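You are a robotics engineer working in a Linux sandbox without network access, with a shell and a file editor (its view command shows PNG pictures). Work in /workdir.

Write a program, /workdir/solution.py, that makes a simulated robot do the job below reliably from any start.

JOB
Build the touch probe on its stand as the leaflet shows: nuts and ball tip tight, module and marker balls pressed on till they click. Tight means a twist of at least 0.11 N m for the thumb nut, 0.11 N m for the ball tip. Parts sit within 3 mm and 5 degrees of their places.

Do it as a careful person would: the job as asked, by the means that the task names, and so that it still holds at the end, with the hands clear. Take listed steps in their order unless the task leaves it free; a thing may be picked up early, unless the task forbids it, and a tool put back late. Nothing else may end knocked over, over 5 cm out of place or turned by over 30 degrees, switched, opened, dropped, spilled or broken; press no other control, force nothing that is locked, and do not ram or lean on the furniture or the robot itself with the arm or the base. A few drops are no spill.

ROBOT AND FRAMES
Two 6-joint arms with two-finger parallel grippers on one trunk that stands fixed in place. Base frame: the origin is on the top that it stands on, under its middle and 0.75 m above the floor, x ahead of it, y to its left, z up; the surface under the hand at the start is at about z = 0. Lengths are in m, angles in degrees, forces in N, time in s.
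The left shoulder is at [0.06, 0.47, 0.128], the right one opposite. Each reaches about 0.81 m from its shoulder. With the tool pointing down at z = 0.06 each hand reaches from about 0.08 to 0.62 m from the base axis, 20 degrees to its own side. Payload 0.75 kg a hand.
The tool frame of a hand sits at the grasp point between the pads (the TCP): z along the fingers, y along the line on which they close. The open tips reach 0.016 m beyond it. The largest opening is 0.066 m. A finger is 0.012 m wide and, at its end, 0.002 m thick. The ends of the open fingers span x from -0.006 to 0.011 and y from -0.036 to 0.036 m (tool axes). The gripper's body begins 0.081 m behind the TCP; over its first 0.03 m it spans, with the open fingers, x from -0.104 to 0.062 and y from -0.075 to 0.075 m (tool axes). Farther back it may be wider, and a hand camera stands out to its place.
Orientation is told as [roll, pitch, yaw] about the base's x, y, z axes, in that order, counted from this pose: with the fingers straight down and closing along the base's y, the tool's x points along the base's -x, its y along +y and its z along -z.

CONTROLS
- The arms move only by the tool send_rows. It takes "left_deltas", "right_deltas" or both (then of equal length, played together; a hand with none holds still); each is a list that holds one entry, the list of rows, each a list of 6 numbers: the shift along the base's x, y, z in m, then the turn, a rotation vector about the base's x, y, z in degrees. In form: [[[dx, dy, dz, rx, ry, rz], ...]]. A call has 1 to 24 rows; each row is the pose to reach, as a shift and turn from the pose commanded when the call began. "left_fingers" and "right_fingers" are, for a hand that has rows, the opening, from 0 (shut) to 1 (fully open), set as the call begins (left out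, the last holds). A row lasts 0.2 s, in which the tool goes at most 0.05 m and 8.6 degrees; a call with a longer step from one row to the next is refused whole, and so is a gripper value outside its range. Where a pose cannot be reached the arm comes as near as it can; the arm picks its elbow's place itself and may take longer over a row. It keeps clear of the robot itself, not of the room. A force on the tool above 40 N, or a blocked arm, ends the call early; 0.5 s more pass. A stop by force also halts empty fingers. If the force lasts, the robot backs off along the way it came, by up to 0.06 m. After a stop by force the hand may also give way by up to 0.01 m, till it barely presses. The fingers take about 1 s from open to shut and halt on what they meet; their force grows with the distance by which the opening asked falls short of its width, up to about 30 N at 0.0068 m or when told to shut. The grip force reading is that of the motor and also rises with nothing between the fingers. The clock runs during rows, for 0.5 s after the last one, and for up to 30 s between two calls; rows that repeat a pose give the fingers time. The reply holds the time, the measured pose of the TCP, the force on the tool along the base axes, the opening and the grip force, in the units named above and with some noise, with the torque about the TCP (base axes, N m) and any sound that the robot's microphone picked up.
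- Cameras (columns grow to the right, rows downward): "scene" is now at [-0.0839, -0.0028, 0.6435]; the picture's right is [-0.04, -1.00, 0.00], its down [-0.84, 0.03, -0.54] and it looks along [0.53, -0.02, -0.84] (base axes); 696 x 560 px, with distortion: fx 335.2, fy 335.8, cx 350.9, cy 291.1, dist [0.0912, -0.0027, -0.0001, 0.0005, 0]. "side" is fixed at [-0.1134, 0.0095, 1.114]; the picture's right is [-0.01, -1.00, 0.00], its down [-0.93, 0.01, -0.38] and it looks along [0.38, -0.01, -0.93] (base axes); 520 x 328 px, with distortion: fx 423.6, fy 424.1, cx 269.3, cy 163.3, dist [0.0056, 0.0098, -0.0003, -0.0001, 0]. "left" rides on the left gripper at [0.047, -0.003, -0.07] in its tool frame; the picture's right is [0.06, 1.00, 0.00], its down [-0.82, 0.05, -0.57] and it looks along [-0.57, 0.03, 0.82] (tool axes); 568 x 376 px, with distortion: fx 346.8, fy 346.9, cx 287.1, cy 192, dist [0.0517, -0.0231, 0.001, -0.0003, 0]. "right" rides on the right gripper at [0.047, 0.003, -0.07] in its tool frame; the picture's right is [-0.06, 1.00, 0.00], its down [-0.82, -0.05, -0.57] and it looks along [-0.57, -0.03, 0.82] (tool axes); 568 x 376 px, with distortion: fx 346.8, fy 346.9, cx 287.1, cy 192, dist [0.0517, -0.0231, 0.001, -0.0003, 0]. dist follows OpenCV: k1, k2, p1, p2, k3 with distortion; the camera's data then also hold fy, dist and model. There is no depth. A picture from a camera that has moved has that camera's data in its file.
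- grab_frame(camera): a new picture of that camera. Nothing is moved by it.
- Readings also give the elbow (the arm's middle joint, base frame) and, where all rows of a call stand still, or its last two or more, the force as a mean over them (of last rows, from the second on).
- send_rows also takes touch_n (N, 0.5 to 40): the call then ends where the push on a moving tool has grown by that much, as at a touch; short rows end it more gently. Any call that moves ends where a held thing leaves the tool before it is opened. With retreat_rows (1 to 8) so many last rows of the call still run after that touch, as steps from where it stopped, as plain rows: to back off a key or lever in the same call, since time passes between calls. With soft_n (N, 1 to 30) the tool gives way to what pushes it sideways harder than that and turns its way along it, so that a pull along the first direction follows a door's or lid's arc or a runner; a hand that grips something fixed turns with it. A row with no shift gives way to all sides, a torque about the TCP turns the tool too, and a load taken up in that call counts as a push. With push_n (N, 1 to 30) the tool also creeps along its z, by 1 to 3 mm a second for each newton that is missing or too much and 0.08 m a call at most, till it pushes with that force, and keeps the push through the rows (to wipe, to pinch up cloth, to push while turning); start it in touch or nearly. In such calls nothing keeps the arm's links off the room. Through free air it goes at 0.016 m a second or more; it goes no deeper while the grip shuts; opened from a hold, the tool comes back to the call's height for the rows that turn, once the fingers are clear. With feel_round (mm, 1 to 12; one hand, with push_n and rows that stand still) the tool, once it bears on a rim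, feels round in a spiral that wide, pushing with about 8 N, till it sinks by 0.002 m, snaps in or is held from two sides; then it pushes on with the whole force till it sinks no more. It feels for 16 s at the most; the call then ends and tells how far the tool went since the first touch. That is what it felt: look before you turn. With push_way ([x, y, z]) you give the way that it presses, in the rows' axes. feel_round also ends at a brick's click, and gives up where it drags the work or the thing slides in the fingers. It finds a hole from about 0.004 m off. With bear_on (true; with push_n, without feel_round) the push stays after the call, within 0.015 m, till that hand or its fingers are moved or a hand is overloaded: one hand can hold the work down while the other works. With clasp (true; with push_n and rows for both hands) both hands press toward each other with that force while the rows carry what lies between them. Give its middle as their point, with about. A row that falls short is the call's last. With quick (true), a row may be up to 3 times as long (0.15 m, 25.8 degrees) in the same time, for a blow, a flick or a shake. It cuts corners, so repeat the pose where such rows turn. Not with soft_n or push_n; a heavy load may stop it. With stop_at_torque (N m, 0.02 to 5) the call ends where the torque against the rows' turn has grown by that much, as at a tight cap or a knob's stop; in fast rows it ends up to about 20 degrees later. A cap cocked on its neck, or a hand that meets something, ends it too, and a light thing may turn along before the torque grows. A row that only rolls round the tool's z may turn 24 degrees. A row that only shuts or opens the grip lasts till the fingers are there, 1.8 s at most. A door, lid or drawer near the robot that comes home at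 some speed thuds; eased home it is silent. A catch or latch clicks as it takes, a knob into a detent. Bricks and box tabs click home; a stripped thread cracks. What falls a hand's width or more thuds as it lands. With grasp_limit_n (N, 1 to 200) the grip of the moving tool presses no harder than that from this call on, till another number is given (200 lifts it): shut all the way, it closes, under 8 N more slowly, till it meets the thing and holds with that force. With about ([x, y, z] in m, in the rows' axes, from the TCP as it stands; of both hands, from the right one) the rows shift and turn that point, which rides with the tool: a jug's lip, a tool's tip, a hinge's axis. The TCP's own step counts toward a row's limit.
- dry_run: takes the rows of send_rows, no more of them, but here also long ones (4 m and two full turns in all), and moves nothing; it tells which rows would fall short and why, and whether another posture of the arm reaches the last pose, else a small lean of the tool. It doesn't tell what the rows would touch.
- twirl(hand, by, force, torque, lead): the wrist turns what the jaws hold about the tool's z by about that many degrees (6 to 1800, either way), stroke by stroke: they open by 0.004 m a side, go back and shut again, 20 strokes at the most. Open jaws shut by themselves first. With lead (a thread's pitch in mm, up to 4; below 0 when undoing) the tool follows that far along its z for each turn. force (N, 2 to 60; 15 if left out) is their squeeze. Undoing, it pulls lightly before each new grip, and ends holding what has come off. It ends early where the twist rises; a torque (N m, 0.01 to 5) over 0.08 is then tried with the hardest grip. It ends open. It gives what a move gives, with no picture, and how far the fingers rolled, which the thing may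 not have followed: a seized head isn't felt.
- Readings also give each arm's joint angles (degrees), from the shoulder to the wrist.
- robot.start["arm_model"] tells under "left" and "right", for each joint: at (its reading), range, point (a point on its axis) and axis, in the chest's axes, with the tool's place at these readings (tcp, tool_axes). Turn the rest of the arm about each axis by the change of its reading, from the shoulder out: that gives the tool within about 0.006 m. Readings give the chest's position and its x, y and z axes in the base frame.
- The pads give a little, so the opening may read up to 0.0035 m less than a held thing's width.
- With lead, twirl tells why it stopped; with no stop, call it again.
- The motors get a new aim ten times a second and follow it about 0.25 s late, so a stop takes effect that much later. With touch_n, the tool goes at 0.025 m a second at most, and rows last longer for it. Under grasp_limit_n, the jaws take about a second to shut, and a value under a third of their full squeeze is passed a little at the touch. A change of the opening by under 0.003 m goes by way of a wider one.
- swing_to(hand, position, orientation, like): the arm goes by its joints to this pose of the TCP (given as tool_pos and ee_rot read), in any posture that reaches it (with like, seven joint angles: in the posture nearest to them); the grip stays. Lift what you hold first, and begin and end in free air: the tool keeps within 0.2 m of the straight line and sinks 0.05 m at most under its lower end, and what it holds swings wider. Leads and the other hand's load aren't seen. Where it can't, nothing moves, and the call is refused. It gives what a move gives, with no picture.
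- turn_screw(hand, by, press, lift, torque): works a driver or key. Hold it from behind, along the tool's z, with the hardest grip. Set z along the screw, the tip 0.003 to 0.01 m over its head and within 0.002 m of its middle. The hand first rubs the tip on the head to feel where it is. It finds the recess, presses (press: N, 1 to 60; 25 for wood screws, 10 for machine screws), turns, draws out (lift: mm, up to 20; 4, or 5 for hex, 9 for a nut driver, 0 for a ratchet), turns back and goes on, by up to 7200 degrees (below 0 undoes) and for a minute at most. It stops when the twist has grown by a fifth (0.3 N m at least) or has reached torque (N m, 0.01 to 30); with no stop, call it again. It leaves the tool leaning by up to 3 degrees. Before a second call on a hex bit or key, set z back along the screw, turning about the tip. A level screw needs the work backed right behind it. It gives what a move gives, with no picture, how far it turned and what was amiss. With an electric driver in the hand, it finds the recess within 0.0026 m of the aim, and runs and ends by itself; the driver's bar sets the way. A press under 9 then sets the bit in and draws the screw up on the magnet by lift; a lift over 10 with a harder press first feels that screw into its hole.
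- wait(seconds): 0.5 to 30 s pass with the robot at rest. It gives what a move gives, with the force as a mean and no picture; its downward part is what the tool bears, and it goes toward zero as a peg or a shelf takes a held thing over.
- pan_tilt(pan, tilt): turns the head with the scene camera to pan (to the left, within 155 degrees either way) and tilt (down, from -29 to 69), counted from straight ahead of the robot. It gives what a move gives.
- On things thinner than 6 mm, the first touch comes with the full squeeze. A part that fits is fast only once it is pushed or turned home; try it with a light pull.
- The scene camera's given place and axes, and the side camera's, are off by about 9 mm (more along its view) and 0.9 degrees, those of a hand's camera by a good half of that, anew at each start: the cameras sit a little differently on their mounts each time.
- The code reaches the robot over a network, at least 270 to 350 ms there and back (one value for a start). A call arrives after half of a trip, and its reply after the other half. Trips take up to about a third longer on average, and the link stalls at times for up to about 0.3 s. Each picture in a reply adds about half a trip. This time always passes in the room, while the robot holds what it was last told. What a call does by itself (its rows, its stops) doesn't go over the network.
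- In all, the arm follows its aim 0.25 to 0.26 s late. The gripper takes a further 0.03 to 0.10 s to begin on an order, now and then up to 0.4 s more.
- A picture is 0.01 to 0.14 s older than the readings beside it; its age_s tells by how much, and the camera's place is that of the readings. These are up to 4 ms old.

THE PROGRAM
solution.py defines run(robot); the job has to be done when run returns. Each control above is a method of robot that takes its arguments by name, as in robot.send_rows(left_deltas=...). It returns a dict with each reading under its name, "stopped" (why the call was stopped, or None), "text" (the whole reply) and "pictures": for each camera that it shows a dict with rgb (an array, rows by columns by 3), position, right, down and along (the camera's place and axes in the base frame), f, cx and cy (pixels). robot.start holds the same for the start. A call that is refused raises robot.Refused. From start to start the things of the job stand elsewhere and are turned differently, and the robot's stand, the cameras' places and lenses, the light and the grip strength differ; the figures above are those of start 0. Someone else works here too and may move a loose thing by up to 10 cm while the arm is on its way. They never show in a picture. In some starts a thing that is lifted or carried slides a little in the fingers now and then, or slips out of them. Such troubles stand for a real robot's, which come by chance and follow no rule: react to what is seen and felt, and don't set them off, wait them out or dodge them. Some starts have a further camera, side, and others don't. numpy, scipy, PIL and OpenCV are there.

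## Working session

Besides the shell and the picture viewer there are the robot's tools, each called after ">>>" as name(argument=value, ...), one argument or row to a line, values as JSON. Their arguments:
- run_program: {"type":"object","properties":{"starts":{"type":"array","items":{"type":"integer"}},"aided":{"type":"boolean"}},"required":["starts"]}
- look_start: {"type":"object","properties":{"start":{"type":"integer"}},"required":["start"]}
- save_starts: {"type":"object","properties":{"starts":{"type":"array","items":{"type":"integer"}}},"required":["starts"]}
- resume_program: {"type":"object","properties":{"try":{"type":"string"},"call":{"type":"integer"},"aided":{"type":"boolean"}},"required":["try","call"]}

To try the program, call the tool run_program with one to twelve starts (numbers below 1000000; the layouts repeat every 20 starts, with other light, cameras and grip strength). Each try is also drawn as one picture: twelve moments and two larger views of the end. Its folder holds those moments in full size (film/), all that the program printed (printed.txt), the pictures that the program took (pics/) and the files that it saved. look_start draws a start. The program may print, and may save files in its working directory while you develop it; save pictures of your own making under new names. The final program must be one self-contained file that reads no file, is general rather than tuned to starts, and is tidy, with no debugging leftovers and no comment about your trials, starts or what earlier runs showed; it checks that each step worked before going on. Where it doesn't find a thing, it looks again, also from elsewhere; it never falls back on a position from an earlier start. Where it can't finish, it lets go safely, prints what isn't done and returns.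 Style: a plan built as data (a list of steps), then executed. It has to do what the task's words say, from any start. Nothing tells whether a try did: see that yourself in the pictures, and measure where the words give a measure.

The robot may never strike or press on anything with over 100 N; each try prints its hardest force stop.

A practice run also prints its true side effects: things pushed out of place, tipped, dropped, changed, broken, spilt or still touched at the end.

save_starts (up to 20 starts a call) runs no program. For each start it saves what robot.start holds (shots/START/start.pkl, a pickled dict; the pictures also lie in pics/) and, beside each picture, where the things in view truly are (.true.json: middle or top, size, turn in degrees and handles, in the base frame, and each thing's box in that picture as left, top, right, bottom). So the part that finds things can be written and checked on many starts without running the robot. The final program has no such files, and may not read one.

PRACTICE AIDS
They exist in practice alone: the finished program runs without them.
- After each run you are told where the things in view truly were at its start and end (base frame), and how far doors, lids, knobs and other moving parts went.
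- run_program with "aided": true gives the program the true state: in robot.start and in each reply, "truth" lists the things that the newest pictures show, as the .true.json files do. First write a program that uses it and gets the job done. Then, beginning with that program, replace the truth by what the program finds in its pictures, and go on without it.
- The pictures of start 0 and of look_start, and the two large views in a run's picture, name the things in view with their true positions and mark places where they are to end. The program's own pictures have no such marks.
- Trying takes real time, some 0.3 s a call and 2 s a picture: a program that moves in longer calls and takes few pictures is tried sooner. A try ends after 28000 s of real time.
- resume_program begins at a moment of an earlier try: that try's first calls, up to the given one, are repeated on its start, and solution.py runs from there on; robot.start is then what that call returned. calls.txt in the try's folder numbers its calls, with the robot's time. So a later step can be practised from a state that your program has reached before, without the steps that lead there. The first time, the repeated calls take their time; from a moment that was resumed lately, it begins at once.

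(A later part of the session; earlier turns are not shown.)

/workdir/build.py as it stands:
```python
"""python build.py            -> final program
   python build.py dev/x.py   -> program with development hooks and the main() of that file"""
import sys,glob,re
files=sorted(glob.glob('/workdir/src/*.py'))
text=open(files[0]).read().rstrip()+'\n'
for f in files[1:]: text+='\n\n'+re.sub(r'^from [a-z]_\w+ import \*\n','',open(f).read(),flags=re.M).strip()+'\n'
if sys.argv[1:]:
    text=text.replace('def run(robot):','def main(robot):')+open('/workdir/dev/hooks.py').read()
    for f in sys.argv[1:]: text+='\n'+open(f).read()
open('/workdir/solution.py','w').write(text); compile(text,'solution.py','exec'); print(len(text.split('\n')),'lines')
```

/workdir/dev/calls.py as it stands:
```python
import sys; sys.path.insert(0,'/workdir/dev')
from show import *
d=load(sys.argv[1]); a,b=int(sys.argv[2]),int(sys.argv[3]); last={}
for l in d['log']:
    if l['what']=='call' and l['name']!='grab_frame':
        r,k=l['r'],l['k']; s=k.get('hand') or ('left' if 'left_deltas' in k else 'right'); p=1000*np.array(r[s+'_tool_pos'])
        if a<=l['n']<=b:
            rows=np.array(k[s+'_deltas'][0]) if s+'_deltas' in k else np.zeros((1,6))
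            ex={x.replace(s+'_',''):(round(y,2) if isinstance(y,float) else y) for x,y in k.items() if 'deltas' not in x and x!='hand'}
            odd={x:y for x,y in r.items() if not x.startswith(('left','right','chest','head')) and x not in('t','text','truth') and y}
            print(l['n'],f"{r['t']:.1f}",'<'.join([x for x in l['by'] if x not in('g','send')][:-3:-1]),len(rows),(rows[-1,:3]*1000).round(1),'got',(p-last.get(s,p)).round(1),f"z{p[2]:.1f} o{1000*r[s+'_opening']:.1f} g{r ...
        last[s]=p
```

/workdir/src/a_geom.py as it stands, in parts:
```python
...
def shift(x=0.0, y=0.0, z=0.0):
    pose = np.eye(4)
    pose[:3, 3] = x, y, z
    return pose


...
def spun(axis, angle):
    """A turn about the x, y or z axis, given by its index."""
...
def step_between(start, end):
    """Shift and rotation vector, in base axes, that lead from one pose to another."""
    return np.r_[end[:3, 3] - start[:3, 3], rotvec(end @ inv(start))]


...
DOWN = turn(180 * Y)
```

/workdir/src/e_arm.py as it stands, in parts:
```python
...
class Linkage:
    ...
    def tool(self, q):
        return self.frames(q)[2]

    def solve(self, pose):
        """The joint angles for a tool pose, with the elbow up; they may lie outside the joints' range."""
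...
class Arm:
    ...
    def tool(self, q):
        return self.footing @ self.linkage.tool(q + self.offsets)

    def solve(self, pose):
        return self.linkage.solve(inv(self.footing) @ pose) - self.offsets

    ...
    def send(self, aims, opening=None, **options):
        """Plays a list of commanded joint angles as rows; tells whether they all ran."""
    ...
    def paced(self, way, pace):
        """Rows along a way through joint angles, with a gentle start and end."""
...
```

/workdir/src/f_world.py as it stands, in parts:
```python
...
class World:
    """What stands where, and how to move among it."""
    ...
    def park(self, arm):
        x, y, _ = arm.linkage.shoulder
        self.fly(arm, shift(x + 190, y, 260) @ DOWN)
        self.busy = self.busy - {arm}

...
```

View /workdir/tmp/a.png

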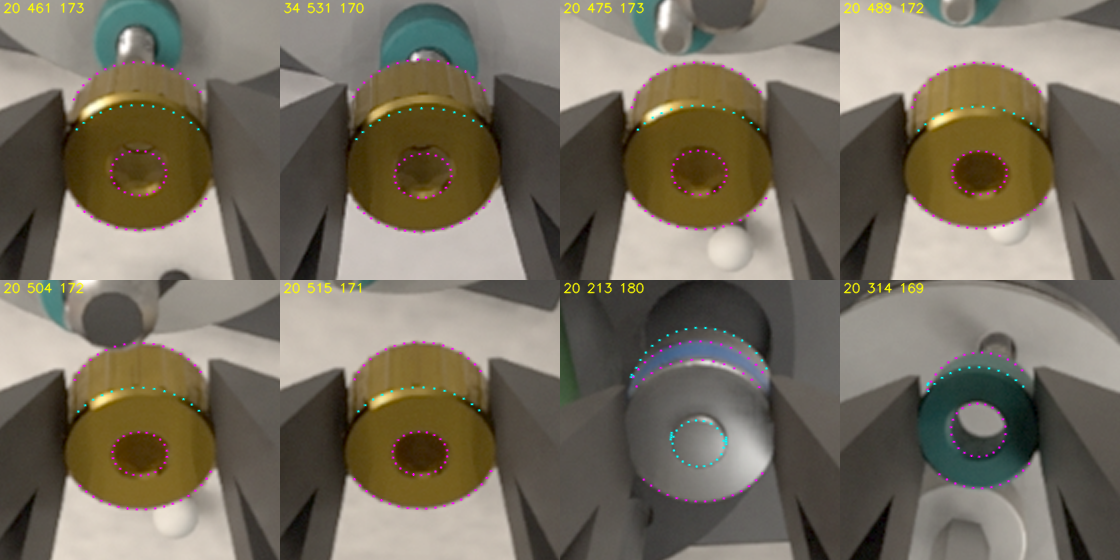

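```bash
cd /workdir; python dev/calls.py 014_start23 121 144 | cut -d' ' -f1,4-| cut -c1-110;  python dev/calls.py 014_start20 436 444 | cut -d' ' -f1,4- | cut -c1-110; python dev/calls.py 014_start34 368 380 | cut -d' ' -f1,4-| cut -c1-110
```

```text
121 8 [ -1.2  -5.5 -33.9] got [  1.6  -6.4 -25.2] z93.3 o18.6 g31 F [1.3, 1.7, 1.7]  
123 5 [ -1.4   3.1 -16.7] got [ -0.3   2.5 -15.7] z77.6 o18.6 g30 F [0.9, 1.2, 2.0]  
124 3 [-1.1 -0.5 -7.4] got [-0.9 -0.7 -7.5] z70.1 o18.6 g31 F [-0.2, 0.6, 2.3]  
125 2 [-0.2  0.3 -2.8] got [-1.3  0.1 -3.5] z66.6 o18.6 g31 F [-0.2, -1.9, 1.1]  
126 1 [ 1.7 -0.2 -0. ] got [-0.4  0.1 -0.4] z66.2 o18.6 g31 F [-0.9, -1.8, 0.0]  
127 2 [ 1.9 -0.2 -0. ] got [ 0.7  0.8 -1. ] z65.2 o18.6 g31 F [-0.3, 0.6, 0.8]  
128 1 [ 0.9 -0.5  0. ] got [ 1.3 -1.1  0.1] z65.3 o18.6 g31 F [-0.5, -0.4, 0.5]  
129 1 [-1.2  0.8  0. ] got [ 0.   0.  -0.1] z65.2 o18.6 g31 F [-0.6, -1.9, 0.0]  
130 1 [-0.5  0.4  0. ] got [-0.8  0.5 -0.4] z64.8 o18.6 g31 F [-1.0, -1.1, 0.3]  
131 2 [ 0.2 -0.1 -2.5] got [ 0.1  0.4 -0.6] z64.2 o18.6 g30 F [-2.3, -1.6, 2.5]  
132 2 [ 1.1 -1.1 -2.5] got [-0.5  1.  -1.3] z62.9 o18.6 g31 F [-0.3, 0.9, 5.3]  
133 2 [-0.1 -1.1 -2.6] got [ 0.1 -0.2 -0.3] z62.6 o18.6 g31 F [-0.7, -0.7, 6.2]  
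134 5 [ 2.6  2.3 27.4] got [ 0.6 -2.8  5.1] z67.7 o18.6 g31 F [0.2, 0.9, -2.8]  
135 2 [-2.1  1.2 -0.6] got [2.8 2.  5.1] z72.8 o18.6 g32 F [3.9, 7.0, -1.1]  
136 3 [-3.7 -0.7 -2. ] got [-2.8  0.3 -0.8] z72.0 o18.6 g31 F [3.3, 4.8, -1.3]  
137 3 [ 1.9 -1.2 -3.9] got [-0.5 -1.6 -1.1] z70.9 o18.6 g31 F [1.2, 2.8, -1.1]  
138 2 [ 0.   1.1 -3.3] got [-0.2  0.5  0.1] z71.0 o18.6 g31 F [-1.0, -2.4, 0.5]  
139 2 [ 0.7  0.3 -3.4] got [0.4 0.3 0. ] z71.0 o18.6 g31 F [-2.1, -1.6, 0.9]  
140 2 [ 0.4 -0.8 -3.5] got [ 0.3 -0.5 -2.9] z68.1 o18.6 g32 F [-1.6, -2.8, 0.6]  
141 2 [-0.1  1.4 -1.3] got [ 0.1  0.6 -0.8] z67.3 o18.6 g31 F [-1.1, -1.1, 2.1]  
142 3 [-0.   0.1 -3.5] got [-0.3  0.4 -3.6] z63.7 o18.6 g31 F [-1.1, -2.4, 1.0]  
143 2 [-0.4 -0.2 -2.5] got [ 0.8  2.4 -0.3] z63.4 o18.6 g31 F [0.4, 1.3, 3.8]  
144 3 [-1.4 -3.3 -2.6] got [-0.1 -0.1 -0.2] z63.2 o18.6 g31 F [3.4, 4.1, 6.8]  
437 5 [  1.7   0.5 -17.2] got [ 1.6  2.5 -2.2] z62.2 o34.1 g0 F [1.4, 1.3, 1.7] {'fingers': 0.52} 
438 6 [ -0.2  -1.2 -23.4] got [ -0.6  -1.7 -21.6] z40.6 o34.1 g0 F [0.5, -1.0, 1.5]  
439 4 [ -0.5   0.8 -10. ] got [ -0.7  -0.6 -11.9] z28.7 o34.1 g0 F [-2.5, -2.3, 0.6]  
440 2 [ 1.5  0.2 -2.6] got [-0.5  0.3 -3.9] z24.8 o34.1 g0 F [-3.9, -2.7, 0.2]  
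441 1 [ 1.5  0.6 -0. ] got [ 2.7  1.  -3.2] z21.6 o34.1 g0 F [1.7, 3.9, 0.6]  
442 2 [-2.3 -0.3 -0. ] got [-0.3 -0.2 -0.7] z20.9 o34.1 g0 F [2.5, 2.4, 0.0]  
443 2 [0. 0. 0.] got [-0.2 -0.1 -0.1] z20.8 o34.1 g0 F [1.8, 2.6, 0.9] {'fingers': 0.52} 
444 7 [ 2.2  2.3 52.9] got [ 0.  -0.1 39.7] z60.5 o34.1 g0 F [0.6, 0.4, -2.7]  
369 5 [  6.   -0.1 -14.8] got [  5.4   1.  -17.1] z107.9 o24.1 g0 F [-2.0, 1.7, 1.2] {'fingers': 0.36} 
370 4 [  5.3  -1.6 -12. ] got [  4.4   0.  -13.2] z94.7 o24.1 g0 F [-2.0, 1.8, 0.9]  
371 2 [ 1.9 -1.8 -1.2] got [ 2.9 -1.7  0.1] z94.8 o24.1 g0 F [-0.7, 1.8, 2.0]  
372 3 [-0.3 -0.4 -4.3] got [-0.4 -1.5 -4.6] z90.2 o24.1 g0 F [-1.0, 1.3, 0.3]  
373 1 [0.5 0.9 0. ] got [1.1 1.4 0.4] z90.6 o24.1 g0 F [-0.8, 0.1, 1.7]  
374 1 [-0.3 -0.3 -1.1] got [ 0.5  1.2 -2.2] z88.4 o24.1 g0 F [-2.8, 1.9, 0.2]  
375 2 [-0.8 -2.  -0.2] got [-1.6 -2.3 -0.5] z87.9 o24.1 g0 F [-1.5, 0.5, 0.8]  
376 2 [2.2 1.9 0.6] got [2.2 1.3 0.7] z88.6 o24.1 g0 F [0.7, 0.1, 1.2]  
377 2 [-1.4 -0.9 -0.5] got [-1.5 -2.  -0.7] z87.9 o24.1 g0 F [1.8, -1.5, 1.4]  
378 2 [0. 0. 0.] got [ 0.2  0.6 -0.4] z87.5 o10.8 g24 F [-0.4, 0.7, 0.9] {'fingers': 0.0} 
379 7 [ 0.7 -1.1 47.8] got [-0.1 -0.2 35.1] z122.6 o0.2 g18 F [-0.5, 0.7, -2.5]  
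380 2 [0. 0. 0.] got [ 0.1 -0.1  1.2] z123.8 o23.8 g0 F [0.2, 0.3, -3.2] {'fingers': 0.36} 
```

```bash
cd /workdir; cat > dev/m_ident.py <<'E'
def main(robot):
    w=World(robot); a=w.arms[1]; w.park(w.arms[0]); rng=np.random.default_rng(1); L=a.linkage
    for pose in (shift(300,-20,115)@spun(2,40)@DOWN,shift(330,-330,120)@spun(2,-60)@DOWN):
        q0=L.solve(pose); a.send(a.paced([a.aim,q0],40))
        up=L.solve(shift(z=18)@pose)-q0; print('up',up)
        for name in 'ABCD':
            E=[]
            for k in range(9):
                q=L.solve(shift(*rng.uniform(-1,1,3)*[1,1,3])@pose)
                ex=np.sign(up+1e-3)*np.array([.5,0,.8,.6,.9,.6])
                rows={'A':[q+up+ex]*3+[q+up*s for s in(1,.75,.5,.25,0)],
                      'B':[q+up+ex]*3+[q+(up+ex)*s for s in(.66,.33,0)],
                      'C':[q+up+ex]*3+[q+(up+ex)*s for s in np.linspace(1,0,9)[1:]],
                      'D':[q+up+ex]*3+[q]}[name]
                a.send(rows)
                E.append(np.r_[a.aim-a.q,step_between(L.tool(a.aim)@shift(z=20),L.tool(a.q)@shift(z=20))[:3]])
            print(name,'std',np.std(E[1:],0))
E
python build.py dev/m_ident.py
```

```text
1556 lines
```

>>> run_program(
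  starts=[34],
  aided=true,
)

```text
start 34: the program ran to its end; ended at 177 s after 75 calls; force stops 0; side effects: none; picture: runs/019_start34/film.png
truly, at the start (base frame, m): sensor ring middle [0.373, 0.401, 0.014], turned -179.0 degrees; load cell middle [0.459, -0.457, 0.015], turned 178.0 degrees; load cell middle [0.406, -0.157, 0.007], turned 59.0 degrees; load cell middle [0.309, -0.552, 0.007], turned 78.0 degrees; tool plate middle [0.439, 0.195, 0.054], turned -36.0 degrees; spring bush middle [0.254, -0.473, 0.013], turned -79.0 degrees; spring bush middle [0.207, -0.352, 0.005], turned -75.0 degrees; spring bush middle [0.295, -0.329, 0.013], turned 148.0 degrees; probe stem middle [0.372, -0.214, 0.028], turned 26.0 degrees; marker star middle [0.28, 0.185, 0.015], turned 160.0 degrees; amplifier module middle [0.263, 0.369, 0.02], turned 153.0 degrees; thumb nut middle [0.49, -0.424, 0.016], turned -7.0 degrees; thumb nut middle [0.503, -0.231, 0.008], turned 85.0 degrees; thumb nut middle [0.242, -0.213, 0.008], turned -53.0 degrees; ball tip middle [0.346, -0.159, 0.024], turned 84.0 degrees; marker ball middle [0.383, -0.407, 0.02], turned -158.0 degrees
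truly, at the end (base frame, m): sensor ring middle [0.373, 0.401, 0.014], turned -179.0 degrees; load cell middle [0.459, -0.457, 0.015], turned 178.0 degrees; load cell middle [0.406, -0.157, 0.007], turned 59.0 degrees; load cell middle [0.309, -0.552, 0.007], turned 78.0 degrees; tool plate middle [0.439, 0.195, 0.054], turned -36.0 degrees; spring bush middle [0.254, -0.473, 0.013], turned -79.0 degrees; spring bush middle [0.207, -0.352, 0.005], turned -75.0 degrees; spring bush middle [0.295, -0.329, 0.013], turned 148.0 degrees; probe stem middle [0.372, -0.214, 0.028], turned 26.0 degrees; marker star middle [0.28, 0.185, 0.015], turned 160.0 degrees; amplifier module middle [0.263, 0.369, 0.02], turned 153.0 degrees; thumb nut middle [0.49, -0.424, 0.016], turned -7.0 degrees; thumb nut middle [0.503, -0.231, 0.008], turned 85.0 degrees; thumb nut middle [0.242, -0.213, 0.008], turned -53.0 degrees; ball tip middle [0.346, -0.159, 0.024], turned 84.0 degrees; marker ball middle [0.383, -0.407, 0.02], turned -158.0 degrees
up [ 0.   -0.37 -2.82  0.    3.19  0.  ]
A std [0.04 0.14 0.18 0.07 0.21 0.09 0.44 0.34 1.69]
B std [0.09 0.1  0.11 0.15 0.08 0.12 0.43 0.29 1.22]
C std [0.05 0.17 0.13 0.18 0.1  0.12 0.49 0.67 1.23]
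D std [0.11 0.1  0.28 0.09 0.19 0.19 0.88 0.44 1.09]
up [ 0.   -1.22 -2.35  0.    3.57  0.  ]
A std [0.12 0.1  0.14 0.15 0.18 0.16 0.32 0.43 0.63]
B std [0.06 0.05 0.07 0.09 0.12 0.12 0.45 0.39 0.35]
C std [0.06 0.07 0.13 0.14 0.16 0.12 0.26 0.42 0.43]
D std [0.17 0.14 0.18 0.17 0.17 0.25 0.53 0.58 0.73]
real 72 calls 72
```

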